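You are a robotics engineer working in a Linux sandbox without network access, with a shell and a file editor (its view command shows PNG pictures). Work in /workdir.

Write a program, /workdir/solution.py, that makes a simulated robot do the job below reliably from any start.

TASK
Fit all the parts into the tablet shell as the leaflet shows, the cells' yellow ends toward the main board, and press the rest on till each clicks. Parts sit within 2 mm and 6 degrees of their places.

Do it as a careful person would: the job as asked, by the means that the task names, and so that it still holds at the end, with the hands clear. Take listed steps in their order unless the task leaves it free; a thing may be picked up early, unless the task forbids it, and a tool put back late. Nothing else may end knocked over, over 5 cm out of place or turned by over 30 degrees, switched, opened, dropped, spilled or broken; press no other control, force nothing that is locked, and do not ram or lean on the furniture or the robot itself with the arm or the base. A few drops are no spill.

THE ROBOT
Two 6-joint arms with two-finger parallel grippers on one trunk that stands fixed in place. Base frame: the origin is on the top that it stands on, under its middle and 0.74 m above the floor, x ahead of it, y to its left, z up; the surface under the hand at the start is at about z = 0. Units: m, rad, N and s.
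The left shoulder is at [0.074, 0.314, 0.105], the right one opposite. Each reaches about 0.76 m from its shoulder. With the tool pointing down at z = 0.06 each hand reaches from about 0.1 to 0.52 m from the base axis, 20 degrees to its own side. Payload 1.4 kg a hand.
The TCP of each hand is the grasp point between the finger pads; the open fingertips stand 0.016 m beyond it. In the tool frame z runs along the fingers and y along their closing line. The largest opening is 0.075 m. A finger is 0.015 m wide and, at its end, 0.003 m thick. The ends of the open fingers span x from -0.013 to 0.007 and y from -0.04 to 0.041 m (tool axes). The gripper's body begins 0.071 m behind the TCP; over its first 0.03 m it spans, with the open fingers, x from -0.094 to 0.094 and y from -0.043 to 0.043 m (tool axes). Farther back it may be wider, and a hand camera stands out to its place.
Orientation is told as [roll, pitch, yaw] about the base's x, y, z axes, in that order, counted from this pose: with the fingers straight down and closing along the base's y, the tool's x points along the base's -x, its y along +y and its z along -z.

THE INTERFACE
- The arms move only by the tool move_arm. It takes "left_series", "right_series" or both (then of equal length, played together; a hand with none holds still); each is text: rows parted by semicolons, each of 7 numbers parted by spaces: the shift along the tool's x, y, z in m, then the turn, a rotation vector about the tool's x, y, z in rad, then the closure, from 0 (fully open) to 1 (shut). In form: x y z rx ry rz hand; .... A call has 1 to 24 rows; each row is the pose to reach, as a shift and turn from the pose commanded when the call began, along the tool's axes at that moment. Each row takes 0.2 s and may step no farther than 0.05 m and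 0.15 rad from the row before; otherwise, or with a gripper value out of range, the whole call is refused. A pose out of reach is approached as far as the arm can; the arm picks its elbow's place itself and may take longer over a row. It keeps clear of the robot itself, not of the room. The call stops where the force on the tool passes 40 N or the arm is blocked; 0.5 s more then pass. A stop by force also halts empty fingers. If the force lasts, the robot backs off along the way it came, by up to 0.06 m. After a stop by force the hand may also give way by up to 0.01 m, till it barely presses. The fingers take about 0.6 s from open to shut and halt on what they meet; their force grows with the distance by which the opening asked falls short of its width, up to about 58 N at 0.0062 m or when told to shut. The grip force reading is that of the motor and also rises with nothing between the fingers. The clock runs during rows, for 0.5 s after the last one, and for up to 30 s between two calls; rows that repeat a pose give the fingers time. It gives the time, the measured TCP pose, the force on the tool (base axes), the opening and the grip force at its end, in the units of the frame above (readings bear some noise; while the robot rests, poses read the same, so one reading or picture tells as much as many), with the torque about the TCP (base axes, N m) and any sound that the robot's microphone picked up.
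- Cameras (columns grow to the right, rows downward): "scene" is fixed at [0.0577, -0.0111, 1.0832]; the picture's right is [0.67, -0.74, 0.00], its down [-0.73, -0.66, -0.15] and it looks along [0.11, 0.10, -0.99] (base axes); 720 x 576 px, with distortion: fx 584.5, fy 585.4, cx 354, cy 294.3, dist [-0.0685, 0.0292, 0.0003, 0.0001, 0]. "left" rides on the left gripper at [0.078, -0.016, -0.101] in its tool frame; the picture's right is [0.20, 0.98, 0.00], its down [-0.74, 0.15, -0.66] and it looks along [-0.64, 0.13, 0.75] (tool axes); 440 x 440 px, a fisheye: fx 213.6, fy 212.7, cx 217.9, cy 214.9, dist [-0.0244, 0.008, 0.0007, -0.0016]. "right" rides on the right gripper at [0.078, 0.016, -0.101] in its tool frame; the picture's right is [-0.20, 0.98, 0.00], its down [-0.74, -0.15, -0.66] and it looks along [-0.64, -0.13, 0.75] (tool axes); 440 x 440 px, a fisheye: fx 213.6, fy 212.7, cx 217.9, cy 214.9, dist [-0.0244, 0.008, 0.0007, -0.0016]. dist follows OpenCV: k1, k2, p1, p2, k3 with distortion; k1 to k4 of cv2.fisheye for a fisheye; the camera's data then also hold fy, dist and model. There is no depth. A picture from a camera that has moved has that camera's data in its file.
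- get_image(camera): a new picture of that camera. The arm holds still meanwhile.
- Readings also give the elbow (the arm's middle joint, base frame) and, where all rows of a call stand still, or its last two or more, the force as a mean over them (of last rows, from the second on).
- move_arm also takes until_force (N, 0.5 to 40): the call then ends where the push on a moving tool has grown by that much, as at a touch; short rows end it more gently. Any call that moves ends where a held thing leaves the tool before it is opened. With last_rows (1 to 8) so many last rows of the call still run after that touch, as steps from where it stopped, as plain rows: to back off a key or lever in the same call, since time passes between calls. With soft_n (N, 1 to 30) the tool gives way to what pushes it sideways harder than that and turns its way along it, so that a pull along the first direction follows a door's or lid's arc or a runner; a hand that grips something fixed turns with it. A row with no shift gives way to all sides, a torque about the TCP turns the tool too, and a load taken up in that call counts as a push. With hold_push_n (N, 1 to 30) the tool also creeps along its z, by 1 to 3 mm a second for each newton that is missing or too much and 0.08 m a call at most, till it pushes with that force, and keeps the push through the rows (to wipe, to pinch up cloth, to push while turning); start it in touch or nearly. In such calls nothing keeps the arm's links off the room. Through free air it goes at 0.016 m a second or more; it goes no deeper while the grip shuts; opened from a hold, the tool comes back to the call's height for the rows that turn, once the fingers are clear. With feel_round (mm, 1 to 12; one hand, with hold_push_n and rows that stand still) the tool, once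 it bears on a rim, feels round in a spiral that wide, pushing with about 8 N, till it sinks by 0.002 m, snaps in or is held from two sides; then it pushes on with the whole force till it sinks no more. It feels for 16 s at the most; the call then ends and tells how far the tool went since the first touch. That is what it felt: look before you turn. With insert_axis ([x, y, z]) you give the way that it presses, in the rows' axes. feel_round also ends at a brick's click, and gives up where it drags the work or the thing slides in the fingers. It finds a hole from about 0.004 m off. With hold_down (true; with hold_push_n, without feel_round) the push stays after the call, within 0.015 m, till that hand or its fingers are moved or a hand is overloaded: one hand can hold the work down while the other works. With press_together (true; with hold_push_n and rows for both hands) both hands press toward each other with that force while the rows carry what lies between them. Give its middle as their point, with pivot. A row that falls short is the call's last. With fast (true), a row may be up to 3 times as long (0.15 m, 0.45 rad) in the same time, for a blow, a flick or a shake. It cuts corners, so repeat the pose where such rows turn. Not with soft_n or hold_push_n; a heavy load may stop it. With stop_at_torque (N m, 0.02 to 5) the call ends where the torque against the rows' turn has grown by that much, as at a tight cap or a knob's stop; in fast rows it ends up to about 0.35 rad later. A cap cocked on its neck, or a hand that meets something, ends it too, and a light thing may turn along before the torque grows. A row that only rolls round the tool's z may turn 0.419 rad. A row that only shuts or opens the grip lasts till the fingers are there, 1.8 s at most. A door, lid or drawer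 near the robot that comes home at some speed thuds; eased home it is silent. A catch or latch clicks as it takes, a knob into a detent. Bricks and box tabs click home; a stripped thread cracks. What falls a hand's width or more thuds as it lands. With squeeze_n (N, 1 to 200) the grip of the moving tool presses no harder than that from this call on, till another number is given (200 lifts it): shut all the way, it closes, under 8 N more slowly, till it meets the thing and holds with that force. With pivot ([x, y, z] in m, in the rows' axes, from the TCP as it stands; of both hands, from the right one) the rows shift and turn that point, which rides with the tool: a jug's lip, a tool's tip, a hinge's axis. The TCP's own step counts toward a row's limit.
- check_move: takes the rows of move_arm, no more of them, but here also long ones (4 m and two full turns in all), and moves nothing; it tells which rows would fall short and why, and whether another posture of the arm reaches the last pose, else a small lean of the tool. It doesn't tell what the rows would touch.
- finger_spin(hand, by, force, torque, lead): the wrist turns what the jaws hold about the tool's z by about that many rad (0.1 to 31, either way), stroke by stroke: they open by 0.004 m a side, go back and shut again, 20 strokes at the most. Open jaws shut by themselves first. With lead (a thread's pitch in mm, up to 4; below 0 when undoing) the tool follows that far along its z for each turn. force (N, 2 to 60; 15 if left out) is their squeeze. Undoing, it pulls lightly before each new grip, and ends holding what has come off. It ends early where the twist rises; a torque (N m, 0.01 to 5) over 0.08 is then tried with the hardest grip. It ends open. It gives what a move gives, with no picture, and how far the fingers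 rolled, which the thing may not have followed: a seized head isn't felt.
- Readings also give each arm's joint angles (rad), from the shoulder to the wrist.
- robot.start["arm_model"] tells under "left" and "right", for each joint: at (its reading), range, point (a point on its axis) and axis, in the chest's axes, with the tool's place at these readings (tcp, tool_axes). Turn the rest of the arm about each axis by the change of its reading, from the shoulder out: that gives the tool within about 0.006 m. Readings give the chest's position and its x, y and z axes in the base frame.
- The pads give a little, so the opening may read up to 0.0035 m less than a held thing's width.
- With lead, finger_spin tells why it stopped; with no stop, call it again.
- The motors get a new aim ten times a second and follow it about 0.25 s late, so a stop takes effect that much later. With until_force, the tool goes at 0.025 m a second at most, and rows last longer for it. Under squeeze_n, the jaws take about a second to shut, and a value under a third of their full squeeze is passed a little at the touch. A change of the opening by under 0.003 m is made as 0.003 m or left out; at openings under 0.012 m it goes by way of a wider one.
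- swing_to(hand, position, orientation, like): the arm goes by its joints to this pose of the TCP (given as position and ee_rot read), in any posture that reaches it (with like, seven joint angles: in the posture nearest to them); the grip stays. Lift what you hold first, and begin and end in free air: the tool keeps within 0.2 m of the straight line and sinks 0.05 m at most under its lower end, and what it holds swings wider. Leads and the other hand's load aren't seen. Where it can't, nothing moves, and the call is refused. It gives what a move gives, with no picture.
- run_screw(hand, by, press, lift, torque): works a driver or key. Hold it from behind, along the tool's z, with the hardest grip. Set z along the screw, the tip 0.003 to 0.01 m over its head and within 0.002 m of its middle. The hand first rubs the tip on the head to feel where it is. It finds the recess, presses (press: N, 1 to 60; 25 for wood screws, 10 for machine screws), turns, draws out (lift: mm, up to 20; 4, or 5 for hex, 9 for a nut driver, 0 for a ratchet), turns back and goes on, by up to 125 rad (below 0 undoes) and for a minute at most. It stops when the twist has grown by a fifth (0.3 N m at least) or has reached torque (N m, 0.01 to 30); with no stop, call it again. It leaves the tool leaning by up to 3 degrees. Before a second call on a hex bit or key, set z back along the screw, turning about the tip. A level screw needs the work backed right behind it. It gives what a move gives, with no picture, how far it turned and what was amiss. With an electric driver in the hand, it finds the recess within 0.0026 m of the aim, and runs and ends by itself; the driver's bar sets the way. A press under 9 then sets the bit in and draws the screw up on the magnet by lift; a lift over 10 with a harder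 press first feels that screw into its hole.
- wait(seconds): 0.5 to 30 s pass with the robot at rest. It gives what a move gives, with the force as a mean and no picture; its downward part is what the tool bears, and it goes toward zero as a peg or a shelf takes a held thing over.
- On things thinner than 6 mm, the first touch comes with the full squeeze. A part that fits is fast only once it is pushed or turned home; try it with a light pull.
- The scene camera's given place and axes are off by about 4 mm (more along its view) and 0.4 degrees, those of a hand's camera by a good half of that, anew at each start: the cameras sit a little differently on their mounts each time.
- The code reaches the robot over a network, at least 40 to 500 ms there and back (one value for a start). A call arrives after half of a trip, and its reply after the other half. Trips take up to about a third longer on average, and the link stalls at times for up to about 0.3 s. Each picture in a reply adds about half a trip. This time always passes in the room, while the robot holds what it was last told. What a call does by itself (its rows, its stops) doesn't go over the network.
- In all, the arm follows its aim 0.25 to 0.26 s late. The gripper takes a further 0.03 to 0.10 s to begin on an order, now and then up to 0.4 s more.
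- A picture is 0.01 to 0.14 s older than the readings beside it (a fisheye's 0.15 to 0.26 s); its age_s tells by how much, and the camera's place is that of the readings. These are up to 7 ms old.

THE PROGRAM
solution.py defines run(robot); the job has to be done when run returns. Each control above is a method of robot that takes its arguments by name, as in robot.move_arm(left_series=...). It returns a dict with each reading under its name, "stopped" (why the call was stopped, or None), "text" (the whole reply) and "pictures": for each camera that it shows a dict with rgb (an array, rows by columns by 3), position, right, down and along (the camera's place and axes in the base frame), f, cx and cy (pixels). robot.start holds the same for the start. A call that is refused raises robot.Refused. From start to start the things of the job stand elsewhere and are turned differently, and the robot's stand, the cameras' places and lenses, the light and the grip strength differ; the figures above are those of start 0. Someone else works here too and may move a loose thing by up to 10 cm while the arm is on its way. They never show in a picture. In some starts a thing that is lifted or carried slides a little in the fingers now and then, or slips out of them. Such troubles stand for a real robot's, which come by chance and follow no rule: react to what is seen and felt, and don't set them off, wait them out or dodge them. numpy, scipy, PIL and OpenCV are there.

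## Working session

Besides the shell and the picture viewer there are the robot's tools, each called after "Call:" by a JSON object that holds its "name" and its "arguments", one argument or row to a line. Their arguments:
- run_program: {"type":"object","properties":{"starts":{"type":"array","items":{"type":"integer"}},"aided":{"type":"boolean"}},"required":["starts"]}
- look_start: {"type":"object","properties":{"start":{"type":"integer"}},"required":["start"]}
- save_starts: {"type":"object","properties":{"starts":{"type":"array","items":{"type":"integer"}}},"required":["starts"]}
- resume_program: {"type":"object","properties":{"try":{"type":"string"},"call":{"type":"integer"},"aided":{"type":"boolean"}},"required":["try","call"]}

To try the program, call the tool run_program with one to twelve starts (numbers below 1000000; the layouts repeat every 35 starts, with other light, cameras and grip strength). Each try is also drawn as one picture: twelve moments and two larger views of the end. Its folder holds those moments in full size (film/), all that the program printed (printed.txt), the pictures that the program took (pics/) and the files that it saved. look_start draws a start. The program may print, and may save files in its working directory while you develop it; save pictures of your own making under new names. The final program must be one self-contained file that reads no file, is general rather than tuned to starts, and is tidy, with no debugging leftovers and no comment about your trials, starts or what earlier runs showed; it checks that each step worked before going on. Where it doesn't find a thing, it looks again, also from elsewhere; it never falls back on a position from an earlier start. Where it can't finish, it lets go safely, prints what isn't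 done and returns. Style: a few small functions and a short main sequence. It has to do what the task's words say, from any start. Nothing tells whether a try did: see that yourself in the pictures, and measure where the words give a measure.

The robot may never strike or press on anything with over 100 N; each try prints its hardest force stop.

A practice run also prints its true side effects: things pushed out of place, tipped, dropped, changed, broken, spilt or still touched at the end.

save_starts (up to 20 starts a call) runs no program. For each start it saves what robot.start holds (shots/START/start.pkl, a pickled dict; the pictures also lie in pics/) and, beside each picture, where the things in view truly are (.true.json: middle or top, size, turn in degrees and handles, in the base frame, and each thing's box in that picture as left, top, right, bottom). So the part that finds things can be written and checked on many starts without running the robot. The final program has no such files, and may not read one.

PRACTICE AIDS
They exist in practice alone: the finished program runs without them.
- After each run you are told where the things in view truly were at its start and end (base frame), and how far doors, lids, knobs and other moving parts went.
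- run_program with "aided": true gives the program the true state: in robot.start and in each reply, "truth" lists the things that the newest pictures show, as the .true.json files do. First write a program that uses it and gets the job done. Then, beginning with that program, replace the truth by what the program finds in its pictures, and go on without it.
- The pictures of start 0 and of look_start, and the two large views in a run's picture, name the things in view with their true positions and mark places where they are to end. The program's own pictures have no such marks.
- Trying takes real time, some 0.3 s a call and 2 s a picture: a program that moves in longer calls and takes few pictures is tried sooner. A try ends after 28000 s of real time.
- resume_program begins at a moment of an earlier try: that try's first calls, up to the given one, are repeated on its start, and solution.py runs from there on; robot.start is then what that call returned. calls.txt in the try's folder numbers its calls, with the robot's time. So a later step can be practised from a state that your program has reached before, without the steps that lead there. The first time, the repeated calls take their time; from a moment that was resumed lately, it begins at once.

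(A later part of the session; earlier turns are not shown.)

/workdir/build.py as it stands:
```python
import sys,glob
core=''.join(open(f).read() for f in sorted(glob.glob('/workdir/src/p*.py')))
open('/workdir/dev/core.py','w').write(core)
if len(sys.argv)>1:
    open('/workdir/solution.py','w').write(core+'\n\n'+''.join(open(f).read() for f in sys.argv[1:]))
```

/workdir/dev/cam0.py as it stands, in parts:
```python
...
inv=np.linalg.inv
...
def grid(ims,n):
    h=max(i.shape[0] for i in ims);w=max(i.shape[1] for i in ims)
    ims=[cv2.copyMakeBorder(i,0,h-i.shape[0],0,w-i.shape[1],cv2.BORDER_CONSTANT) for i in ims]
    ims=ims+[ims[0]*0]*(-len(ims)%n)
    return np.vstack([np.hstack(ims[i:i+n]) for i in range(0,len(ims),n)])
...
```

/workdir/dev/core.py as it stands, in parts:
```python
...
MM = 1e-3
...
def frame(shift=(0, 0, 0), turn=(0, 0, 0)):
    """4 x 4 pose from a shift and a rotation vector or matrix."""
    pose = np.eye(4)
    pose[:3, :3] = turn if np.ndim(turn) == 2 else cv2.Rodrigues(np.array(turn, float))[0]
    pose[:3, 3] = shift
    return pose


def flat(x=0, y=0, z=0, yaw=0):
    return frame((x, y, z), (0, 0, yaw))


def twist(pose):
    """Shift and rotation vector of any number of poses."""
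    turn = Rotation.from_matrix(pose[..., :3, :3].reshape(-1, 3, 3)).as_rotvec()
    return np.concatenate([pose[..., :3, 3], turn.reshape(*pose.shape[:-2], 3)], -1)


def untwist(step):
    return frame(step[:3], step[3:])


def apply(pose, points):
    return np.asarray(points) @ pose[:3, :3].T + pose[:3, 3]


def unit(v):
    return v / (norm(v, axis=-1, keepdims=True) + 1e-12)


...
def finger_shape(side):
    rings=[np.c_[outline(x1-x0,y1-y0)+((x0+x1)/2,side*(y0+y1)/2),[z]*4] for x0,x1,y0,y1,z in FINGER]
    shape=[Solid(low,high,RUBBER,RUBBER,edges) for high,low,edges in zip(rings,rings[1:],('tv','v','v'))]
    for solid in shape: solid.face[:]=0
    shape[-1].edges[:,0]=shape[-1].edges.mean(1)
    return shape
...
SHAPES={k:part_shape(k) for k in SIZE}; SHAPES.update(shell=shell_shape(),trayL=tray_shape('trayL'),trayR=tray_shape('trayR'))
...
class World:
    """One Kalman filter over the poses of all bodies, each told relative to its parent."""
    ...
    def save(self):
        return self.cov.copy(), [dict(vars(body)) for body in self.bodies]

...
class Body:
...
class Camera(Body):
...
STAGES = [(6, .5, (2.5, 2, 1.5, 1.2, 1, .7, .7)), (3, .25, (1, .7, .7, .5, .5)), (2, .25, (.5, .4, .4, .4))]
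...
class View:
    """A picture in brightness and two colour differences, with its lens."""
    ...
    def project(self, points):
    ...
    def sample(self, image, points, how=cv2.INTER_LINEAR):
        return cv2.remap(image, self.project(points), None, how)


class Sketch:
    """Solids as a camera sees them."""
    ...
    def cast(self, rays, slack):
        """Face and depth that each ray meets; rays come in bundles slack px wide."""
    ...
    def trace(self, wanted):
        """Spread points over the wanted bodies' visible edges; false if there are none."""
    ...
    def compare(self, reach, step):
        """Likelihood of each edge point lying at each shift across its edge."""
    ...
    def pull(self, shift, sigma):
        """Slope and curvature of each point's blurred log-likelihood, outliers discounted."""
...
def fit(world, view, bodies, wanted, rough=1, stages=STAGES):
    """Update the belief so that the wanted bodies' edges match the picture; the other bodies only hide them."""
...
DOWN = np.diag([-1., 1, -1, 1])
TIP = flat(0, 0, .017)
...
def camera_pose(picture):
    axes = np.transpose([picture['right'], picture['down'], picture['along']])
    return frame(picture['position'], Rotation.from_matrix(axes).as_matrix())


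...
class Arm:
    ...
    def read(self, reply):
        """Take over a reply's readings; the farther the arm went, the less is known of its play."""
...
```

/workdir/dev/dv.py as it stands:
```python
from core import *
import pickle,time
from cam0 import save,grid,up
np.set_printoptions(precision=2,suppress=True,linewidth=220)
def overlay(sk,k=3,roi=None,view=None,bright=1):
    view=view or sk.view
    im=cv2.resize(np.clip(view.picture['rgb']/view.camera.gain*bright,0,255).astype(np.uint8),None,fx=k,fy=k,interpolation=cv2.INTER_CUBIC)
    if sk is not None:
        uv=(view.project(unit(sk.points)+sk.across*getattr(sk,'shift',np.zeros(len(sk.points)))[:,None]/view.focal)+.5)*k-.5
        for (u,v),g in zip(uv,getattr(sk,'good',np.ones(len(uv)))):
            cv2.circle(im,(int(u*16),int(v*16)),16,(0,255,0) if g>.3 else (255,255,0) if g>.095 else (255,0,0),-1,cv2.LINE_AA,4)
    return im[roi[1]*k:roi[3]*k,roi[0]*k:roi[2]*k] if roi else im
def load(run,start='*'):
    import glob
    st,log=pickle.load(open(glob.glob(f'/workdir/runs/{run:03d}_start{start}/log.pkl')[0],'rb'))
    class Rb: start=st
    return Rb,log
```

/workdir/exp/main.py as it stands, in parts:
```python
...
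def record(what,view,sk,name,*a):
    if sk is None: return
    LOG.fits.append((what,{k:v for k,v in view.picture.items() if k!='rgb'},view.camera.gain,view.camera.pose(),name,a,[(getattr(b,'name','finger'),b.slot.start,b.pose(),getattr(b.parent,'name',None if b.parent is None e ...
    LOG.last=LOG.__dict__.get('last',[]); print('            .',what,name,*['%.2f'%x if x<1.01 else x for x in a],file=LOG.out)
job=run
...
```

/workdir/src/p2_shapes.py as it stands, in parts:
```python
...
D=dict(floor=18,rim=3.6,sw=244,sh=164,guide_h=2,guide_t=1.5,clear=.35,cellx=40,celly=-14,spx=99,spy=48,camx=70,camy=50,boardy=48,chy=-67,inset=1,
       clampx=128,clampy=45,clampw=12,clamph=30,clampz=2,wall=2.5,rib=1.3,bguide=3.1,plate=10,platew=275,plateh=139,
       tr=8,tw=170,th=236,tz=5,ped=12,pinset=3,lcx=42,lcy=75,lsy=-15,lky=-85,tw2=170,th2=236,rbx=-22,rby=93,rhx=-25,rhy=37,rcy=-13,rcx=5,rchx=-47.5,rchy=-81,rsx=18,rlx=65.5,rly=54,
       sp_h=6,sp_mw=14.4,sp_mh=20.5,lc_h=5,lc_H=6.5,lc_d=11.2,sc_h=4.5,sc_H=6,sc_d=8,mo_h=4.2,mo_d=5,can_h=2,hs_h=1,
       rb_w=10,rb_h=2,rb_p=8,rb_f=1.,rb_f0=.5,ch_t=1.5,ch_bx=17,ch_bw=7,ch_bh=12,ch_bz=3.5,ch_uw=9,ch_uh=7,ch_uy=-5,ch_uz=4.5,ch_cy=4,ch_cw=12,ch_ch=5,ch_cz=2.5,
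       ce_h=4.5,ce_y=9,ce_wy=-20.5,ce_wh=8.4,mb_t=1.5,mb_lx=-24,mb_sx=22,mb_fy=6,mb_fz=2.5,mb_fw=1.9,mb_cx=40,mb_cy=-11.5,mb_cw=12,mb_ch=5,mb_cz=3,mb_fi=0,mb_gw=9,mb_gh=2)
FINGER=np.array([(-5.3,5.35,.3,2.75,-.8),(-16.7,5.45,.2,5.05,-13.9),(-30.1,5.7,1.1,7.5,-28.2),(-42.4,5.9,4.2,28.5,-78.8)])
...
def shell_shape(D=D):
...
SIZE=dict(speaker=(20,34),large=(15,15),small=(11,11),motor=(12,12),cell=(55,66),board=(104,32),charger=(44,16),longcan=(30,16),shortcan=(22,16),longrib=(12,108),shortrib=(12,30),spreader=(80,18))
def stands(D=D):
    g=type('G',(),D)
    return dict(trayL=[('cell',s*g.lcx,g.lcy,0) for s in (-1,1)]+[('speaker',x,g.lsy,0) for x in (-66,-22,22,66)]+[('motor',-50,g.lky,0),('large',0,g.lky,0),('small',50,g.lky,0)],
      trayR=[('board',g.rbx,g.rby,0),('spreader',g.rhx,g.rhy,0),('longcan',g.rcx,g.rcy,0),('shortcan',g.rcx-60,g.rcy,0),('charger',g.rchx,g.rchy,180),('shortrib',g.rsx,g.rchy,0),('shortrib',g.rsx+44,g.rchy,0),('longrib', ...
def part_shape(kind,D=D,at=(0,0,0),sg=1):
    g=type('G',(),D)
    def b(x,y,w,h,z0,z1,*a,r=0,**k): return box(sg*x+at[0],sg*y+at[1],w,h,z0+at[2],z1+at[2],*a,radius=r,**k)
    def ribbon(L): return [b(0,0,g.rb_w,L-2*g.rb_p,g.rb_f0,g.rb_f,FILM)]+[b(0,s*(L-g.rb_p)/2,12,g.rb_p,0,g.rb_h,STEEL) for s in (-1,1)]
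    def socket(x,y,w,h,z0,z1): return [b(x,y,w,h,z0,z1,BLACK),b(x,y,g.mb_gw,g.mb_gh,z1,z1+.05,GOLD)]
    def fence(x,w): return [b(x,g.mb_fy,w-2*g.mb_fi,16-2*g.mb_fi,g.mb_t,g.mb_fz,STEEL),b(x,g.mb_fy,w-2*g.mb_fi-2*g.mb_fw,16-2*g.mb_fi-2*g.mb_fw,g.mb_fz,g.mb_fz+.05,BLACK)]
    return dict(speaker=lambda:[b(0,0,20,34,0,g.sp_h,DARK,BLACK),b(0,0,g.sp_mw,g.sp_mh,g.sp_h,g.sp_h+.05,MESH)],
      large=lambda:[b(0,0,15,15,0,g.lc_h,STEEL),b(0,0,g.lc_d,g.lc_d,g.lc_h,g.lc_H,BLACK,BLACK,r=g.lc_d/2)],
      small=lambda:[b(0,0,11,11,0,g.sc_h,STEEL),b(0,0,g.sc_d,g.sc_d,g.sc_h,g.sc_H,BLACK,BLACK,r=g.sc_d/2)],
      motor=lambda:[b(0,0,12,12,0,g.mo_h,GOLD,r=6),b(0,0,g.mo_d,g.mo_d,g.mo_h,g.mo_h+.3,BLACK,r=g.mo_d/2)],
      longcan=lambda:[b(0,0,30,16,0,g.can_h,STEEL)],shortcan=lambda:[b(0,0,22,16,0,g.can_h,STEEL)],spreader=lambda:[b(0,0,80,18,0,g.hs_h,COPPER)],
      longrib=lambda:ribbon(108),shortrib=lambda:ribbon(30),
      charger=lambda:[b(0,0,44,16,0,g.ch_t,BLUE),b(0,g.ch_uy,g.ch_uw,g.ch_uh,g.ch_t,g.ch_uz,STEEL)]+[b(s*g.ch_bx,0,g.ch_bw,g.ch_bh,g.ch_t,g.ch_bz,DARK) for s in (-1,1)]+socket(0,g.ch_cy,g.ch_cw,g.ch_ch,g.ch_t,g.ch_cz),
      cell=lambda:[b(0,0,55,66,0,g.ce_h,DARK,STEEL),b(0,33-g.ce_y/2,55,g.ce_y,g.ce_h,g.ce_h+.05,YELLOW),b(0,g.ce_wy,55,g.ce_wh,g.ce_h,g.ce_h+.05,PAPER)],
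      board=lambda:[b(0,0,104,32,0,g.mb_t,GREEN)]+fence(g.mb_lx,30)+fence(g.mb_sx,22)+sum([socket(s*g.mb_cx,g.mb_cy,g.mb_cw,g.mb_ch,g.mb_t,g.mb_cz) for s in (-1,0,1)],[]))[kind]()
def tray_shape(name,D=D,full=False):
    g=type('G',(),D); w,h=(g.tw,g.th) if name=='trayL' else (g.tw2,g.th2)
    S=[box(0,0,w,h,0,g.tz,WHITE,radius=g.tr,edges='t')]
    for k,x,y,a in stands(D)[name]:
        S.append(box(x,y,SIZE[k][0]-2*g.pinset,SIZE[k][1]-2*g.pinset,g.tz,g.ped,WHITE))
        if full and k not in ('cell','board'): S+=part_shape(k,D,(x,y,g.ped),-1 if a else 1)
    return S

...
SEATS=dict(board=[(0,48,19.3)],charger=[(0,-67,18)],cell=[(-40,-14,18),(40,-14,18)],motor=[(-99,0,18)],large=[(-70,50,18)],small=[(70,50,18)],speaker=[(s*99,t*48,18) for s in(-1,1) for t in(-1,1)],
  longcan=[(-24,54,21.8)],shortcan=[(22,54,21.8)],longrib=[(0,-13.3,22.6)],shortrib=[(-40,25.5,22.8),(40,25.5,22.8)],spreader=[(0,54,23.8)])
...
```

```bash
cd /workdir && cat > lg.py <<'E'
import sys,re,glob
# lg.py RUN START [from call] [to call] [v]
f=glob.glob('/workdir/runs/%03d_start%s/log.txt'%(int(sys.argv[1]),sys.argv[2]))[0]
a,b=(int(sys.argv[3]),int(sys.argv[4])) if len(sys.argv)>4 else (0,99999); v='v' in sys.argv
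n=0; out=''; pend=''
for l in open(f):
    w=l.split()
    if not w: continue
    if w[0]=='.':
        if w[1]=='track': pend+='|T%s'%w[3][1:] if w[3]!='0.00' else ''
        else: pend+='|%s %s*%s'%(w[2][:3],w[3].lstrip('0'),w[5].lstrip('0'))
        continue
    if w[0].isdigit(): n=int(w[0]); l=w[0]+' '+' '.join(w[2:])
    l=re.sub(r'np\.float64','',l); l=re.sub(r'(\d\.\d)\d+(?=[ \]])',r'\1',l) if 'closed' not in l and 'release' not in l else re.sub(r'(\d\.\d{4})\d+',r'\1',l); l=l.replace('[ ','[').replace(' ]',']')
    if a<=n<=b: print((l[:260]+('  '+pend[-70:] if v else '')).rstrip())
    pend=''
E
cat > dev/rl.py <<'E'
from dv import *
import core,glob,json
core.note=print; core.record=lambda *a:0
class Run:
    def __init__(s,run,start):
        s.dir=glob.glob(f'/workdir/runs/{run:03d}_start{start}')[0]; s.calls,s.fits=pickle.load(open(s.dir+'/log.pkl','rb'))
        s.by={}
        for f in s.fits: s.by[f[1].get('call',0)]=f
    def rgb(s,call): return cv2.imread(glob.glob(s.dir+'/pics/%03d_*.png'%call)[0])[...,::-1].copy()
    def truth(s,call): return s.calls[call-1][2].get('truth')
    def case(s,call,shapes=None,f=None):
        """world with camera fixed and each body free at its logged pose"""
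        what,pic,gain,cam,name,a,bodies=f or s.by[call]; w=World(); C=Camera(w,None,cam,[0]*6); C.gain=gain; B=[]; k=-1
        for n,slot,pose,parent,local in bodies:
            b=Body(w,None,pose,[0]*6,finger_shape(k) if n=='finger' else (shapes or SHAPES)[n]); b.name=b.kind=n; b.was=parent; b.id=slot; B.append(b)
            if n=='finger': k=1
        return w,View({**pic,'rgb':s.rgb(call)},C),B,name
def wire(v,B,wanted,k=4,pad=14,bright=1,draw=True,size=None):
    sk=Sketch(v,B); sk.trace(wanted); sk.compare(2,.25); sk.pull(np.zeros(len(sk.points)),.5)
    uv=v.project(np.concatenate([apply(inv(v.camera.pose())@b.pose(),np.concatenate([s.corners for s in b.solids])) for b in wanted]))
    lo=np.maximum(0,uv.min(0)-pad).astype(int); hi=np.minimum(np.array(v.free.shape[::-1]),uv.max(0)+pad).astype(int)
    if size: k=max(1,int(size/max(hi-lo)))
    return overlay(sk if draw else None,k,(*lo,*hi),v,bright)
E
cat > dev/ov.py <<'E'
from rl import *
import sys
# ov.py RUN START calls [name] [size] [raw]
R=Run(int(sys.argv[1]),sys.argv[2]); ims=[]; size=int(sys.argv[5]) if len(sys.argv)>5 else 400
for c in eval(sys.argv[3]):
    c=max(k for k in R.by if k<=c); w,v,B,name=R.case(c); name=sys.argv[4] if len(sys.argv)>4 and sys.argv[4]!='-' else name
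    T=[b for b in B if b.name==name]; eye=v.camera.pose(); T=[min(T,key=lambda b:norm(b.pose()[:3,3]-apply(eye,[0,.03,.12])))]
    for d in ((0,1) if 'raw' in sys.argv else (1,)): ims.append(wire(v,B,T,size=size,draw=d))
save('a',grid(ims,min(len(ims),max(1,1300//size))))
E
sed -i "s/\*\['%.2f'%x if x<1.01 else x for x in a\]/*['%.2f'%x if abs(x)<1.01 else '%.0f'%x for x in a]/" exp/main.py
python3 lg.py 13 36 0 999 | grep -v miss | cut -c1-150 | tail -48; cd dev; python3 ov.py 13 43 "[108,157,160]" - 400 raw
```

```text
184 PART large 0
184 plan 1.1 left [0. 0. 0. 0. 0. 0.] ((0.0), (0.0)) [-70. 50. 18.]
194 closed 0.0144 [-0.55 0. -0.41 0. 0. 0.]
197 in hand [0.28 -0.06 -0.5 -4.6 -12.62 1.87] release 0.0033
212 laid [0.1 0.4 1.6 6.2 -6.2 -10.5]
219 press (0, 0) 12 [-0.7 -1.8 7.9] [] None
220 press (0, 0) 21 [-2. -1.4 17.2] [] None
221 press (0, 0) 30 [-3.6 0. 26.8] [] None
222 press (0, 0) 30 [-4.6 0.3 28.] ['snap'] None
226 DONE large [0.1 0.0 0.0 0.1 0.4 -0.9]
226 PART small 0
226 plan 1.8 left [0. 0. 0. 0.0 -0.0 1.5] ((1.0), (0.0)) [70. 50. 18.]
234 closed 0.0101 [0. 0.24 -0.79 -0. 0. -0.]
238 in hand [0.3 0.13 -0.14 -75.45 169.57 -1582.36] release 0.0043
247 PART small 1
250 found small score 0.6 [365.1 -25.5 27.6] 92.85753182407043
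250 plan 4.3 left [0. 0. 0. -0. -0. -1.5] ((3.0), (0.0)) [-120. -104.7 0.]
260 PART small 2
260 plan 4.1 left [0. 0. 0. 0. 0. 3.1] ((2.0), (0.0)) [-120. -104.7 0.]
262 PART small 3
265 found small score 0.6 [364.2 -26.0 27.2] -176.63292899308496
265 plan 1.5 right [0. 0. 0. 0. 0. 3.1] ((2.0), (0.0)) [70. 50. 18.]
267 plan 1.7 right [0. 0. 0. 0.1 -0. 3.1] ((2.0), (0.0)) [70. 50. 18.]
278 PART small 4
278 plan 2.0 left [0. 0. 0. 0.0 -0.0 1.5] ((1.0), (0.0)) [70. 50. 18.]
290 PART small 5
290 plan 4.3 left [0. 0. 0. 0.0 -0.0 1.5] ((1.0), (0.0)) [70. 50. 18.]
292 PART small 6
295 found small score 0.6 [363.4 -23.2 27.7] -176.78889430624957
295 plan 3.1 right [0. 0. 0. 0. 0. 3.1] ((2.0), (0.0)) [70. 50. 18.]
302 PART small 7
302 plan 3.5 left [0. 0. 0. 0.0 -0.0 1.5] ((1.0), (0.0)) [70. 50. 18.]
305 plan 3.3 left [0. 0. 0. 0.0 -0.0 1.5] ((1.0), (0.0)) [70. 50. 18.]
307 PART small 8
310 found small score 0.7 [361.3 15.5 25.8] 178.10911087378906
310 plan 3.5 left [0. 0. 0. 0.0 -0.0 1.5] ((1.0), (0.0)) [70. 50. 18.]
313 PART small 9
315 found small score 0.4 [362.7 39.4 26.6] 172.0766981148871
315 plan 3.3 left [0. 0. 0. 0.0 -0.0 1.5] ((1.0), (0.0)) [70. 50. 18.]
317 plan 3.3 left [0. 0. 0. 0.0 -0.0 1.5] ((1.0), (0.0)) [70. 50. 18.]
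319 PART small 10
326 found small score 0.6 [365.5 -26.1 27.9] 115.05836971126593
326 plan 3.4 left [0. 0. 0. 0.0 -0.0 1.5] ((1.0), (0.0)) [70. 50. 18.]
330 plan 3.2 left [0. 0. 0. 0.0 -0.0 1.5] ((1.0), (0.0)) [70. 50. 18.]
341 PART small 11
341 plan 5.1 right [0. 0. 0. 0. -0.1 0.] ((0.0), (0.0)) [-120. -104.7 0.]
352 closed 0.0 [0.72 0. 0.53 0. 0. 0.]
356 END cpu 61.522899831Traceback (most recent call last):
  File "/workdir/dev/ov.py", line 6, in <module>
    c=max(k for k in R.by if k<=c); w,v,B,name=R.case(c); name=sys.argv[4] if len(sys.argv)>4 and sys.argv[4]!='-' else name
                                               ~~~~~~^^^
  File "/workdir/dev/rl.py", line 17, in case
    return w,View({**pic,'rgb':s.rgb(call)},C),B,name
                               ~~~~~^^^^^^
  File "/workdir/dev/rl.py", line 9, in rgb
    def rgb(s,call): return cv2.imread(glob.glob(s.dir+'/pics/%03d_*.png'%call)[0])[...,::-1].copy()
                                       ~~~~~~~~~~~~~~~~~~~~~~~~~~~~~~~~~~~~~~~~^^^
IndexError: list index out of range
```

View /workdir/v/a.png

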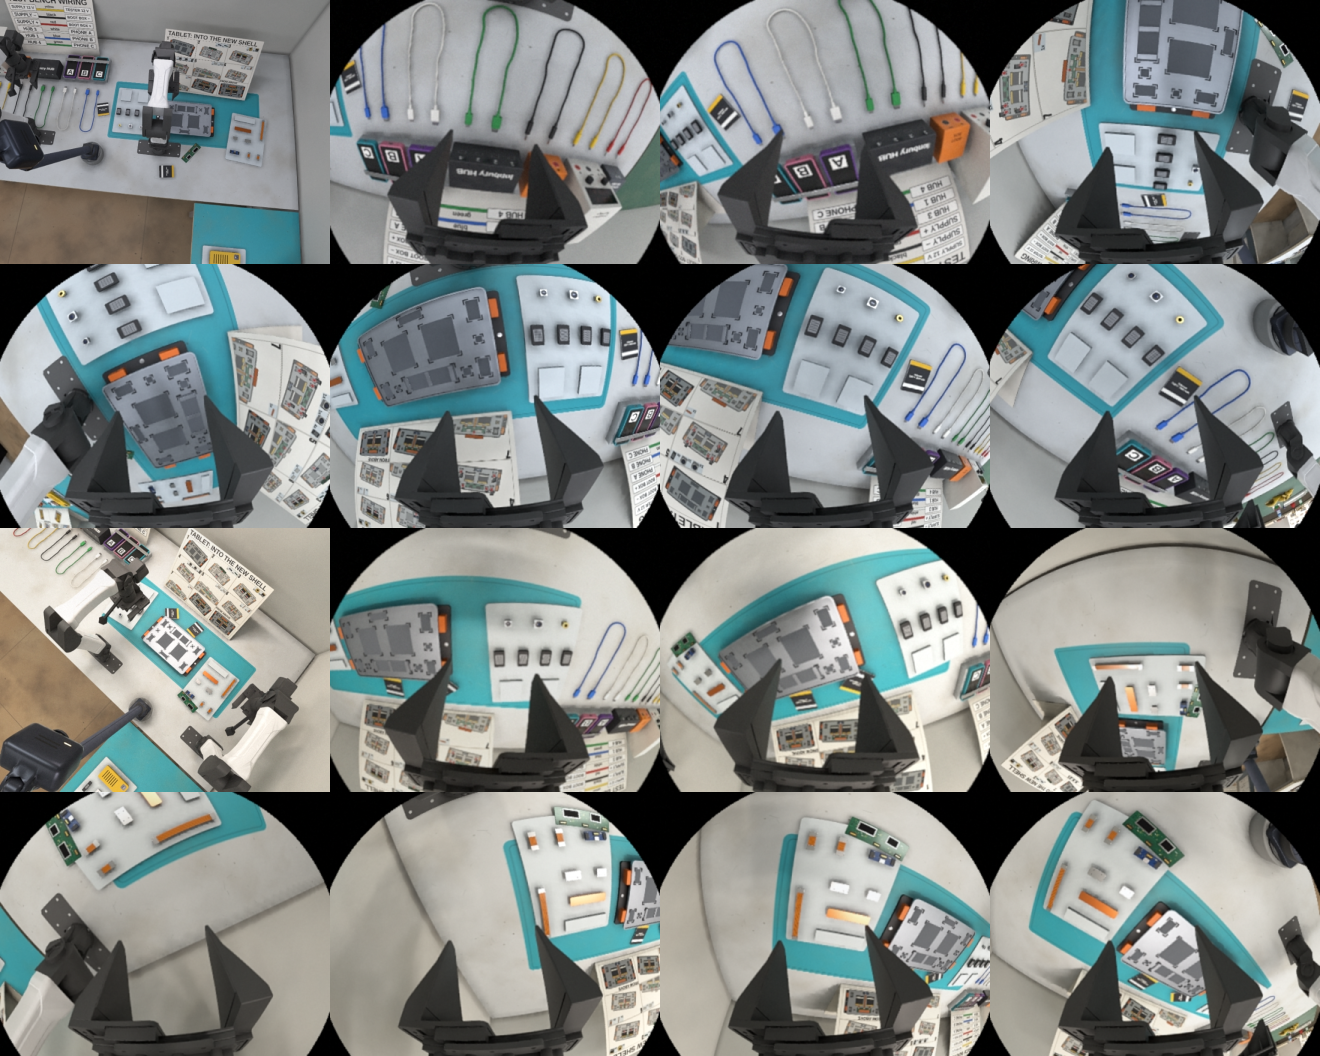

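```bash
cd /workdir; ls runs/013_start43/pics | tr '\n' ' ' | cut -c1-1500; echo; ls runs/013_start43/pics/*.png | wc -l; grep -c get_image runs/013_start43/calls.txt; df -h /workdir | tail -1; du -sh runs/013_start43
```

```text
000_left.json 000_left.png 000_right.json 000_right.png 000_scene.json 000_scene.png 002_left.json 002_left.png 004_right.json 004_right.png 008_right.json 008_right.png 010_right.json 010_right.png 014_left.json 014_left.png 018_right.json 018_right.png 019_scene.json 019_scene.png 022_right.json 022_right.png 025_right.json 025_right.png 027_right.json 027_right.png 030_right.json 030_right.png 032_right.json 032_right.png 034_right.json 034_right.png 041_right.json 041_right.png 043_right.json 043_right.png 045_right.json 045_right.png 048_right.json 048_right.png 051_right.json 051_right.png 056_right.json 056_right.png 062_right.json 062_right.png 064_right.json 064_right.png 068_right.json 068_right.png 070_right.json 070_right.png 077_right.json 077_right.png 079_right.json 079_right.png 082_right.json 082_right.png 084_right.json 084_right.png 086_right.json 086_right.png 090_right.json 090_right.png 094_right.json 094_right.png 099_right.json 099_right.png 102_right.json 102_right.png 104_right.json 104_right.png 107_right.json 107_right.png 109_right.json 109_right.png 112_right.json 112_right.png 114_right.json 114_right.png 119_right.json 119_right.png 121_right.json 121_right.png 123_right.json 123_right.png 126_right.json 126_right.png 127_right.json 127_right.png 132_left.json 132_left.png 135_left.json 135_left.png 138_left.json 138_left.png 140_left.json 140_left.png 145_left.json 145_left.png 147_left.json 147_left.png 149_left.json 149_left.png 151_left.jso

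96
93
/dev/vda        252G  2.4G   79G   3% /
35M	runs/013_start43
```

```bash
cd /workdir/dev && python3 - <<'E'
s=open('rl.py').read()
s=s.replace("""    def rgb(s,call): return cv2.imread(glob.glob(s.dir+'/pics/%03d_*.png'%call)[0])[...,::-1].copy()""","""    def rgb(s,call):
        if not hasattr(s,'files'): s.files=dict(zip([i+1 for i,c in enumerate(s.calls) if c[0]=='get_image'],sorted(glob.glob(s.dir+'/pics/*.png'),key=lambda f:int(f.split('/')[-1].split('_')[0]))[3:]))
        return cv2.imread(s.files[call])[...,::-1].copy()""")
open('rl.py','w').write(s)
E
rm -f ../v/a.png; python3 ov.py 13 43 "[108,157,160]" - 400 raw
```

```text
(no output)
```

View /workdir/v/a.png

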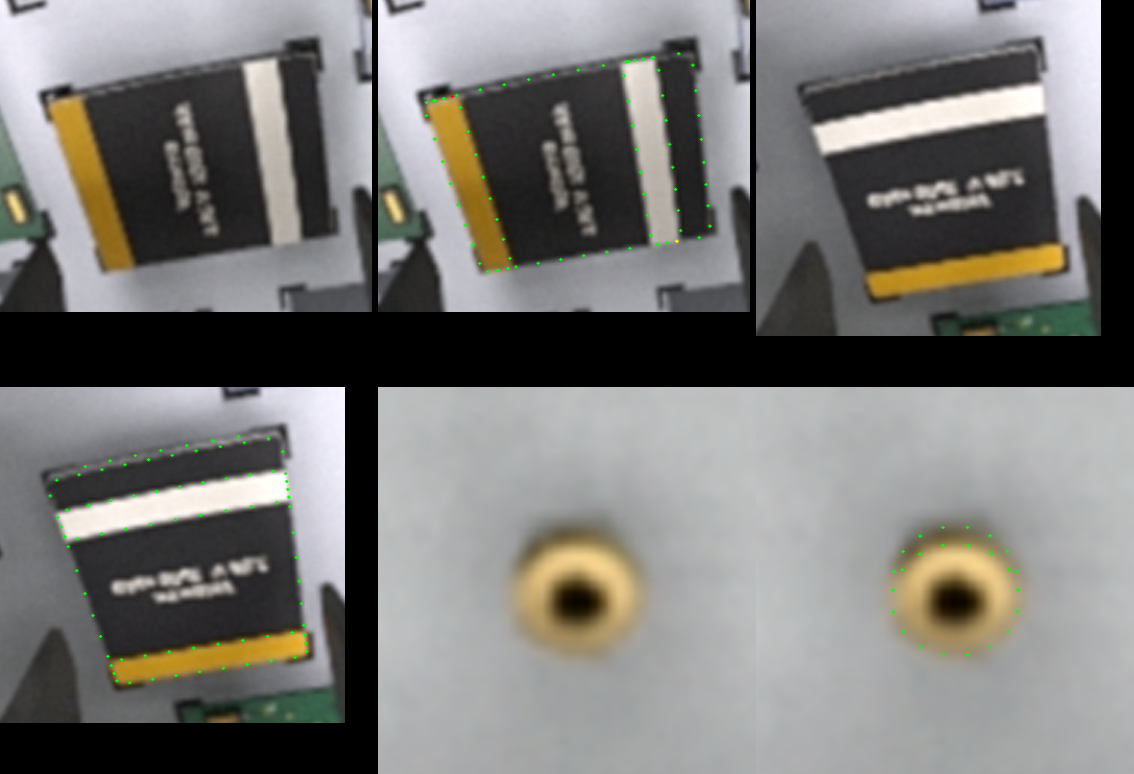

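```bash
cd /workdir && python3 lg.py 13 36 184 262 v | cut -c1-190; cd dev; python3 ov.py 13 36 "[233,238,240,242,244,247]" small 320 raw
```

```text
184 DONE motor [0.1 -0.0 0.0 -0.0 0.3 -0.]  |T.90|mot .96*.51
184 PART large 0
184 plan 1.1 left [0. 0. 0. 0. 0. 0.] ((0.0), (0.0)) [-70. 50. 18.]
189 miss [0.2 2.2 -0.7 -3.4 -6.4 -19.6]  |T.80|lar .60*.89|T.75|lar .36*.94
191 miss [0.2 1.2 -0.9 -5.8 -3.5 -6.3]  |T.80|lar .38*.94
193 miss [-0.5 0.6 -0.4 0.1 2.5 1.8]  |T.79|lar .34*.94
194 closed 0.0144 [-0.55 0. -0.41 0. 0. 0.]
197 in hand [0.28 -0.06 -0.5 -4.6 -12.62 1.87] release 0.0033  |T.87|lar .44*.96
199 miss [-0.8 1.5 1.1 -2.1 -7.8 8.1]  |T.88|lar .51*.97
201 miss [0.4 0.8 1.6 -0.7 -5.3 5.2]  |T.88|lar .42*.98
203 miss [0.6 0.5 1.2 -1.4 -7.3 4.3]  |T.90|lar .44*.96
205 miss [0.6 -0.2 -0.8 -0.3 -3.7 -0.2]  |T.89|lar .48*.96
207 miss [1.0 0.1 0.6 1.0 -6.8 2.3]  |T.89|lar .42*.96
209 miss [-0.1 0.6 0.7 2.8 -4.0 0.5]  |T.90|lar .42*.96
212 laid [0.1 0.4 1.6 6.2 -6.2 -10.5]  |T.85|lar .70*.88
216 miss [0.9 1.5 -2.0 1.1 1.0 -8.0]  |T.89|lar .44*.97
218 miss [1.3 0.4 1.5 4.8 0.3 -2.9]  |T.88|lar .60*1.00
219 press (0, 0) 12 [-0.7 -1.8 7.9] [] None
220 press (0, 0) 21 [-2. -1.4 17.2] [] None
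221 press (0, 0) 30 [-3.6 0. 26.8] [] None
222 press (0, 0) 30 [-4.6 0.3 28.] ['snap'] None
226 DONE large [0.1 0.0 0.0 0.1 0.4 -0.9]  |T.89|lar .56*.87
226 PART small 0
226 plan 1.8 left [0. 0. 0. 0.0 -0.0 1.5] ((1.0), (0.0)) [70. 50. 18.]
231 miss [-0.8 -0.1 0.4 -3.9 3.6 -7.4]  |T.78|sma .55*.90|T.82|sma .32*1.00
233 miss [0.1 -0.9 -0.8 3.9 6.1 -2.6]  |T.77|sma .33*1.00
234 closed 0.0101 [0. 0.24 -0.79 -0. 0. -0.]
238 in hand [0.3 0.13 -0.14 -75.45 169.57 -1582.36] release 0.0043  |sma .12*1.00|sma .12*1.00|T.09|T.09|T.09|T.09|sma .27*.92|sma .36*.92
247 PART small 1  6*.91|sma .26*.91|sma .26*.91|T.94|sma .35*.38|sma .35*.40|sma .35*.38
250 found small score 0.6 [365.1 -25.5 27.6] 92.85753182407043  |T.97|sma .67*.51|sma .68*.99|sma .63*.99|sma .69*.84|sma .62*.08
250 plan 4.3 left [0. 0. 0. -0. -0. -1.5] ((3.0), (0.0)) [-120. -104.7 0.]
256 miss [-2.7 -3.0 -4.3 -16.7 26.7 17.9]  |T.95|sma .55*.96|T.95|sma .30*1.00
260 PART small 2  |T.95|sma .21*1.00|sma .21*1.00|sma .21*1.00
260 plan 4.1 left [0. 0. 0. 0. 0. 3.1] ((2.0), (0.0)) [-120. -104.7 0.]
262 PART small 3  |T.90|sma .20*.02|sma .29*.03|sma .32*.03
```

View /workdir/v/a.png

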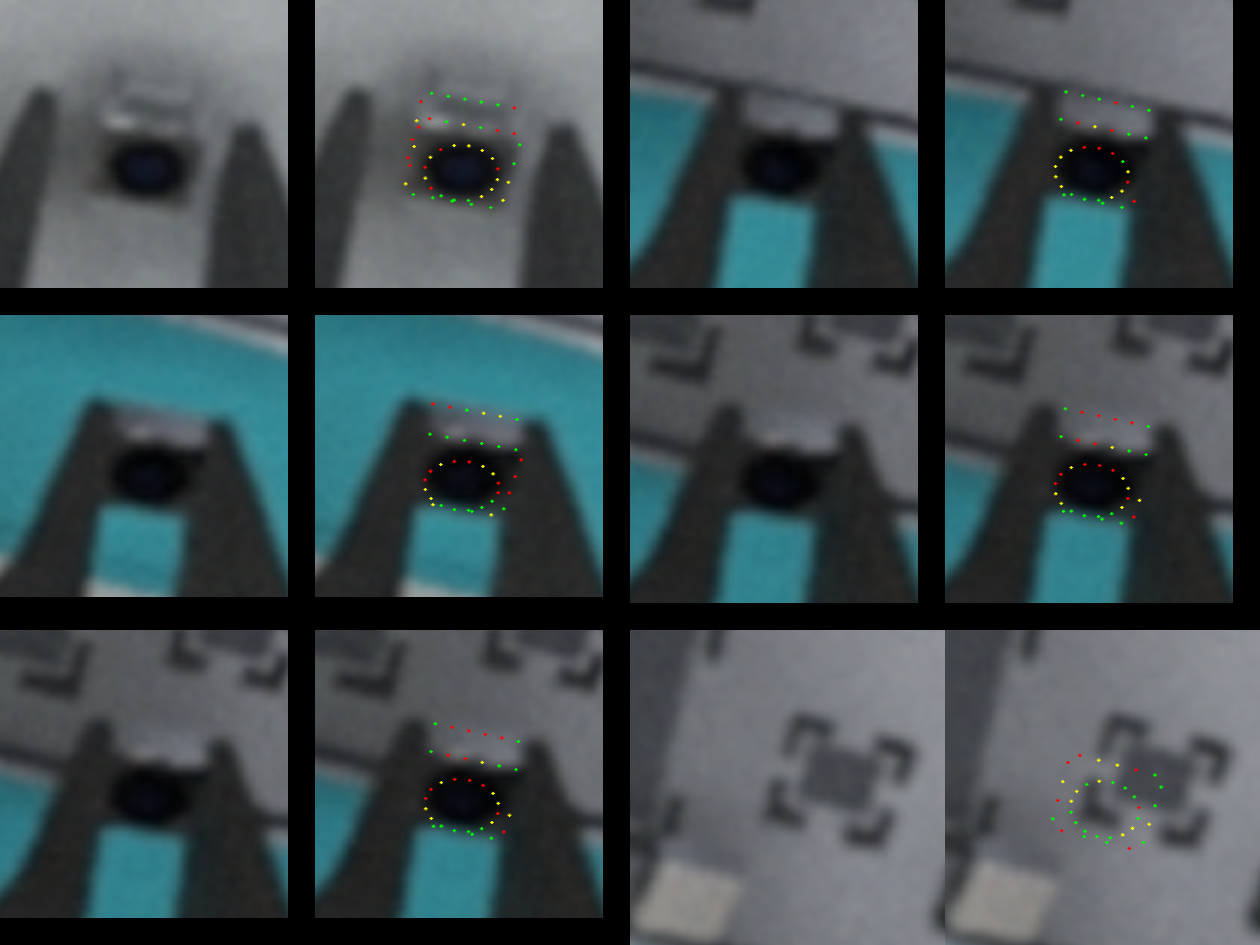

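```bash
cd /workdir && python3 lg.py 13 36 234 247 v | cut -c1-190; grep -A30 "^ 234 " runs/013_start36/log.txt | cut -c1-100 | head -24; cd dev; cat > t27.py <<'E'
from rl import *
R=Run(13,36); ims=[]
for c in (237,238,244):
    c=max(k for k in R.by if k<=c); w,v,B,name=R.case(c); sk=Sketch(v,B); sk.trace(B); ims.append(overlay(sk,1,None,v,1.3)); print(c)
for i in range(230,246):
    n,k,r=R.calls[i]
    if n=='move_arm': print(i+1,r['left_position'],r['left_ee_rot'],r['left_joint angles'],r['left_contact_force'],len(k['left_series'].split(';')))
save('a',up(grid(ims,3),1))
E
python3 t27.py
```

```text
234 closed 0.0101 [0. 0.24 -0.79 -0. 0. -0.]
238 in hand [0.3 0.13 -0.14 -75.45 169.57 -1582.36] release 0.0043  |sma .12*1.00|sma .12*1.00|T.09|T.09|T.09|T.09|sma .27*.92|sma .36*.92
247 PART small 1  6*.91|sma .26*.91|sma .26*.91|T.94|sma .35*.38|sma .35*.40|sma .35*.38
 234  327    closed 0.0101 [ 0.    0.24 -0.79 -0.    0.   -0.  ]
            . track shell 0.26 608
            . track shell 0.91 622
            . match small 0.12 32 1.00 0.94 370.14279837004193 -69.78
            . match small 0.12 32 1.00 0.94 370.14279837004193 -69.78
            . match small 0.12 32 1.00 0.94 370.14279837004193 -69.78
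            . track shell 0.09 633
            . track shell 0.09 633
            . track shell 0.09 633
            . track shell 0.09 633
            . match small 0.27 36 0.92 0.89 370.27695049066983 -70.55
            . match small 0.36 32 0.92 0.93 369.6832276346229 -69.71
 238  332    in hand [    0.3      0.13    -0.14   -75.45   169.57 -1582.36] release 0.0043986559897
            . track shell 0.14 624
            . track shell 0.13 612
            . track shell 0.18 589
            . track shell 0.14 612
            . match small 0.22 35 0.92 0.91 369.7003274753809 -69.25
            . match small 0.22 35 0.92 0.91 369.7003274753809 -69.25
            . match small 0.22 35 0.92 0.91 369.7003274753809 -69.25
            . track shell 0.18 616
            . track shell 0.28 619
            . track shell 0.87 620
            . match small 0.26 33 0.91 0.92 373.08829179151076 -74.24
237
238
242
232 [0.2462, 0.1797, 0.0342] [-0.082, -0.178, 0.026] [0.489, -0.169, 0.0, 2.335, 0.782, 1.587, 0.506] [0.2, -0.8, 0.6] 2
234 [0.2457, 0.1798, 0.0337] [-0.08, -0.178, 0.026] [0.49, -0.169, 0.0, 2.337, 0.78, 1.588, 0.506] [-0.2, 0.4, 2.9] 2
235 [0.2469, 0.1803, 0.0692] [-0.082, -0.181, 0.031] [0.487, -0.211, 0.0, 2.224, 0.932, 1.588, 0.51] [0.1, 0.3, -1.5] 4
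236 [0.3662, -0.1145, 0.0826] [-0.171, -0.201, 0.035] [0.885, 0.965, 0.0, 0.572, 1.347, 1.625, 0.897] [-3.6, 4.3, -2.2] 11
239 [0.3625, -0.1072, 0.0767] [-0.216, -0.234, 0.058] [0.883, 0.787, 0.0, 0.927, 1.115, 1.628, 0.906] [1.9, -1.9, 0.9] 2
241 [0.3597, -0.1065, 0.0688] [-0.218, -0.234, 0.06] [0.885, 0.77, 0.0, 0.991, 1.066, 1.627, 0.909] [0.4, -1.2, 0.0] 2
243 [0.3597, -0.1063, 0.0691] [-0.218, -0.234, 0.06] [0.885, 0.768, 0.0, 0.993, 1.066, 1.627, 0.909] [0.6, -1.7, 0.4] 2
244 [0.3603, -0.106, 0.0936] [-0.229, -0.241, 0.063] [0.883, 0.764, 0.0, 0.904, 1.147, 1.627, 0.909] [-2.2, 2.4, -1.6] 2
246 [0.3608, -0.1065, 0.0926] [-0.227, -0.241, 0.063] [0.883, 0.77, 0.0, 0.897, 1.15, 1.627, 0.909] [-0.5, 2.4, -0.6] 2
```

View /workdir/v/a.png

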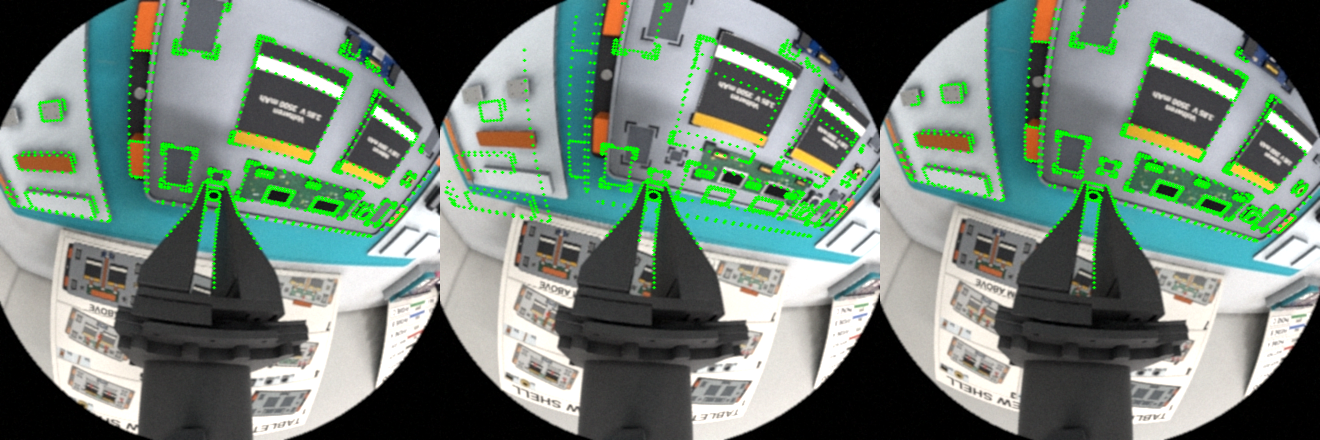

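```bash
cd /workdir/dev; cat > t28.py <<'E'
from rl import *
import sys
for st in eval(sys.argv[2]):
    R=Run(int(sys.argv[1]),st); last={}; ref={}; out=[]
    for i,(n,k,r) in enumerate(R.calls):
        if n!='get_image':
            for s in('left','right'): last[s]=frame(r[s+'_position'],Rotation.from_euler('xyz',r[s+'_ee_rot']).as_matrix())@DOWN@TIP
        elif k['camera']!='scene' and i+1 in R.by:
            s=k['camera']; T=inv(last[s])@camera_pose(R.by[i+1][1]); ref.setdefault(s,[]).append((i+1,T))
    for s,L in ref.items():
        m=untwist(np.median([twist(T) for _,T in L],0)); d=np.array([twist(T@inv(m))*1e3 for _,T in L]); e=norm(d[:,:3],axis=1)
        print(st,s,len(L),np.percentile(e,(50,75,90,97)),np.percentile(norm(d[:,3:],axis=1),(50,90,97)),[(L[j][0],round(e[j],1)) for j in np.flatnonzero(e>.6)])
print(R.calls[6][2].keys(), R.by[max(R.by)][1].keys())
E
python3 t28.py 13 "[36,43]" | sed 's/np.float64//g'; python3 - <<'E'
import pickle
s=pickle.load(open('/workdir/shots/1/start.pkl','rb')); print(s['arm_model']['left']['range'])
E
```

```text
36 right 52 [0.59 0.83 1.19 1.39] [1.37 2.37 2.64] [(15, (0.8)), (37, (0.6)), (48, (0.6)), (60, (0.7)), (63, (1.3)), (66, (1.1)), (68, (1.5)), (73, (0.7)), (84, (1.2)), (127, (1.2)), (130, (1.4)), (132, (1.3)), (134, (1.4)), (136, (1.1)), (143, (0.7)), (145, (0.7)), (250, (1.1)), (265, (0.7)), (267, (0.9)), (272, (1.0)), (274, (0.8)), (276, (0.6)), (297, (0.8)), (326, (0.7)), (349, (1.1))]
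36 left 72 [0.87 1.57 1.73 3.49] [ 1.42  3.58 11.47] [(12, (1.7)), (93, (0.7)), (95, (1.0)), (98, (1.1)), (100, (1.2)), (104, (1.7)), (106, (1.4)), (108, (1.5)), (110, (1.7)), (112, (1.7)), (114, (1.6)), (116, (1.4)), (118, (1.4)), (120, (1.9)), (123, (1.7)), (124, (1.7)), (157, (1.0)), (167, (0.7)), (218, (0.8)), (228, (1.6)), (231, (1.7)), (233, (1.5)), (237, (8.3)), (238, (6.2)), (240, (3.3)), (242, (1.5)), (245, (1.6)), (253, (2.7)), (256, (3.5)), (258, (1.8)), (281, (0.9)), (305, (0.9)), (315, (0.9)), (317, (1.5)), (319, (0.6)), (321, (0.7)), (323, (1.3)), (330, (1.7)), (332, (1.1)), (335, (1.4)), (337, (1.6)), (339, (1.5))]
43 right 58 [0.73 0.99 1.28 1.45] [1.61 2.75 3.31] [(7, (0.8)), (21, (0.7)), (23, (0.8)), (34, (1.2)), (36, (1.1)), (38, (1.2)), (40, (1.8)), (43, (0.9)), (47, (1.3)), (52, (1.3)), (54, (1.3)), (57, (1.4)), (59, (1.4)), (64, (0.6)), (68, (0.7)), (70, (0.8)), (72, (0.7)), (75, (0.7)), (107, (1.0)), (108, (1.1)), (140, (0.7)), (144, (0.6)), (146, (0.6)), (150, (0.9)), (152, (0.7)), (154, (0.7)), (157, (0.9)), (158, (0.9)), (160, (0.7)), (168, (0.6)), (184, (1.2)), (193, (1.0)), (202, (1.2)), (214, (0.8)), (223, (1.6)), (232, (0.8)), (242, (1.2))]
43 left 26 [1.03 1.7  2.21 2.48] [1.5  2.37 3.23] [(12, (1.0)), (112, (0.7)), (115, (1.1)), (117, (1.0)), (119, (1.1)), (123, (1.2)), (129, (0.7)), (163, (1.0)), (172, (2.0)), (178, (1.5)), (181, (1.9)), (189, (1.7)), (198, (0.6)), (207, (2.3)), (210, (2.5)), (218, (2.2)), (220, (1.7)), (228, (2.5)), (235, (1.0)), (238, (0.9))]
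dict_keys(['stopped', 'text', 'taken', 'truth']) dict_keys(['position', 'right', 'down', 'along', 'f', 'cx', 'cy', 'fy', 'dist', 'model', 'age_s', 'call'])
[[-2.58309, 3.01942], [-1.53589, 2.05949], [0.0, 0.0], [0.03491, 3.05433], [-1.53589, 1.53589], [0.03491, 3.10669], [-2.05949, 2.05949]]
```

```bash
cd /workdir/dev; cat > cal2.py <<'E'
from rl import *
from cal import calibrate
def make(D):
    M={k:part_shape(k,D) for k in SIZE}; M.update(shell=shell_shape(D),trayL=tray_shape('trayL',D),trayR=tray_shape('trayR',D)); return M
def group(R,stand,kinds,most=16,skip=(),seated_z=0.02,rng=None):
    """frames of one run that show resting parts of these kinds on one stand"""
    w=World(); S=Body(w,None,np.eye(4),[0]*6,SHAPES[stand]); S.kind=stand; P={}; cases=[]; cand=[]
    nominal=[(k,flat(*np.array(s)*MM)) for k in SEATS for s in SEATS[k]] if stand=='shell' else [(k,flat(x*MM,y*MM,D['ped']*MM,np.radians(a))) for k,x,y,a in stands()[stand]]
    tracks={f[1].get('call'):f for f in R.fits if f[0]=='track'}
    for c,f in R.by.items():
        if f[1]['model']!='fisheye' or c not in tracks or tracks[c][5][0]<.6 or c in skip: continue
        st=[b for b in f[6] if b[0]==stand]
        if not st: continue
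        cam=inv(st[0][2])@f[3]; ok=[]
        for n,slot,pose,parent,local in f[6]:
            if parent==stand:
                m=[(norm(twist(inv(T)@local)[:3]*(1,1,1.5)),i) for i,(k,T) in enumerate(nominal) if k==n]
                if m and min(m)[0]<(.0016 if n=='cell' else .0025): ok.append((slot,n,min(m)[1]))
        near=[o for o in ok if o[1] in kinds and norm(nominal[o[2]][1][:3,3]-cam[:3,3])<.17 and (inv(cam)@nominal[o[2]][1])[2,3]>.05]
        if near: cand.append((c,f,cam,ok,st[0][2]))
    for j in np.unique(np.linspace(0,len(cand)-1,min(most,len(cand))).astype(int)) if cand else []:
        c,f,cam,ok,sp=cand[j]; C=Camera(w,None,cam,[2,2,2,15,15,15]); C.gain=f[2]; C.prior=cam; B=[S]; W=[S]; k=-1
        for n,slot,pose,parent,local in f[6]:
            o=[o for o in ok if o[0]==slot]
            if o:
                i=o[0][2]
                if i not in P:
                    T=nominal[i][1]; free=stand=='shell' and T[2,3]>.02
                    P[i]=Body(w,S,T,[.25,.25,1 if free else seated_z,3 if free else .1,3 if free else .1,8],SHAPES[n]); P[i].kind=n; P[i].prior=T
                B.append(P[i]); W.append(P[i])
            elif n!=stand:
                b=Body.__new__(Body); b.parent=C; b.local=inv(f[3])@pose; b.solids=finger_shape(k) if n=='finger' else SHAPES[n]; B.append(b)
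                if n=='finger': k=1
        cases.append((View({**f[1],'rgb':R.rgb(c)},C),B,W))
    w.P=P
    return w,cases
E
cd ..; python3 - <<'E'
s=open('src/p2_shapes.py').read()
s=s.replace("cell=lambda:[b(0,0,55,66,0,g.ce_h,DARK,STEEL),b(0,33-g.ce_y/2,55,g.ce_y,g.ce_h,g.ce_h+.05,YELLOW),b(0,g.ce_wy,55,g.ce_wh,g.ce_h,g.ce_h+.05,PAPER)],",
"cell=lambda:[b(0,0,55,66,0,g.ce_h,STEEL,STEEL),b(0,(g.ce_l0+g.ce_l1)/2,g.ce_lw,g.ce_l1-g.ce_l0,g.ce_h,g.ce_h+.05,DARK,DARK),b(0,(g.ce_y0+g.ce_y1)/2,g.ce_yw,g.ce_y1-g.ce_y0,g.ce_h,g.ce_h+.1,YELLOW,YELLOW),b(0,g.ce_wy,g.ce_lw,g.ce_wh,g.ce_h,g.ce_h+.1,PAPER,PAPER)],")
s=s.replace("ce_h=4.5,ce_y=9,","ce_h=4.2,ce_lw=54,ce_l0=-32.3,ce_l1=24.1,ce_y0=24,ce_y1=32.5,ce_yw=54,")
open('src/p2_shapes.py','w').write(s)
E
python3 build.py; cd dev; cat > t29.py <<'E'
from cal2 import *
Rs=[Run(13,s) for s in (43,36)]
# super-resolved top view of the seated cells
ims=[]
for R in Rs:
    w,cases=group(R,'shell',['cell'],30); acc={}
    for v,B,W in cases:
        fit(w,v,B,W[:1],0,STAGES[1:])
        for x in (-40,40):
            X,Y=np.meshgrid(np.arange(-34,34,.2)+x,-np.arange(-39,39,.2)-14); p=apply(inv(v.camera.pose()),np.dstack([X,Y,X*0+22.2])*MM)
            sk=Sketch(v,B); rays=unit(p[::4,::4].reshape(-1,1,3)); face=sk.cast(rays,2)[0].reshape(p[::4,::4].shape[:2])
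            occ=np.isin(sk.body_of[face],[i for i,b in enumerate(B) if b not in W and b.parent is not None and getattr(b,'kind',None) is None and b.solids is not SHAPES['cell']])
            m=cv2.resize(cv2.erode((~occ).astype(np.uint8),np.ones((7,7))),X.shape[::-1])*v.sample(v.free,p,cv2.INTER_NEAREST)/norm(p,axis=2)**6
            a=acc.setdefault(x,[0,0]); a[0]=a[0]+v.sample((v.picture['rgb']/v.camera.gain).astype(np.float32),p,cv2.INTER_CUBIC)*m[...,None]; a[1]=a[1]+m
    print(len(cases))
    for x,a in acc.items():
        im=np.clip(a[0]/(a[1][...,None]+1e-9)*1.2,0,255).astype(np.uint8).copy()
        for sx in(-1,1):
            for sy in(-1,0,1): cv2.circle(im,(int((34+sx*27.5)*5),int((39+sy*33)*5)),1,(255,0,0),-1)
            cv2.circle(im,(170,int((39+sx*33)*5)),1,(255,0,0),-1)
        ims.append(im)
save('a',grid(ims,4))
E
python3 t29.py
```

```text
5
18
```

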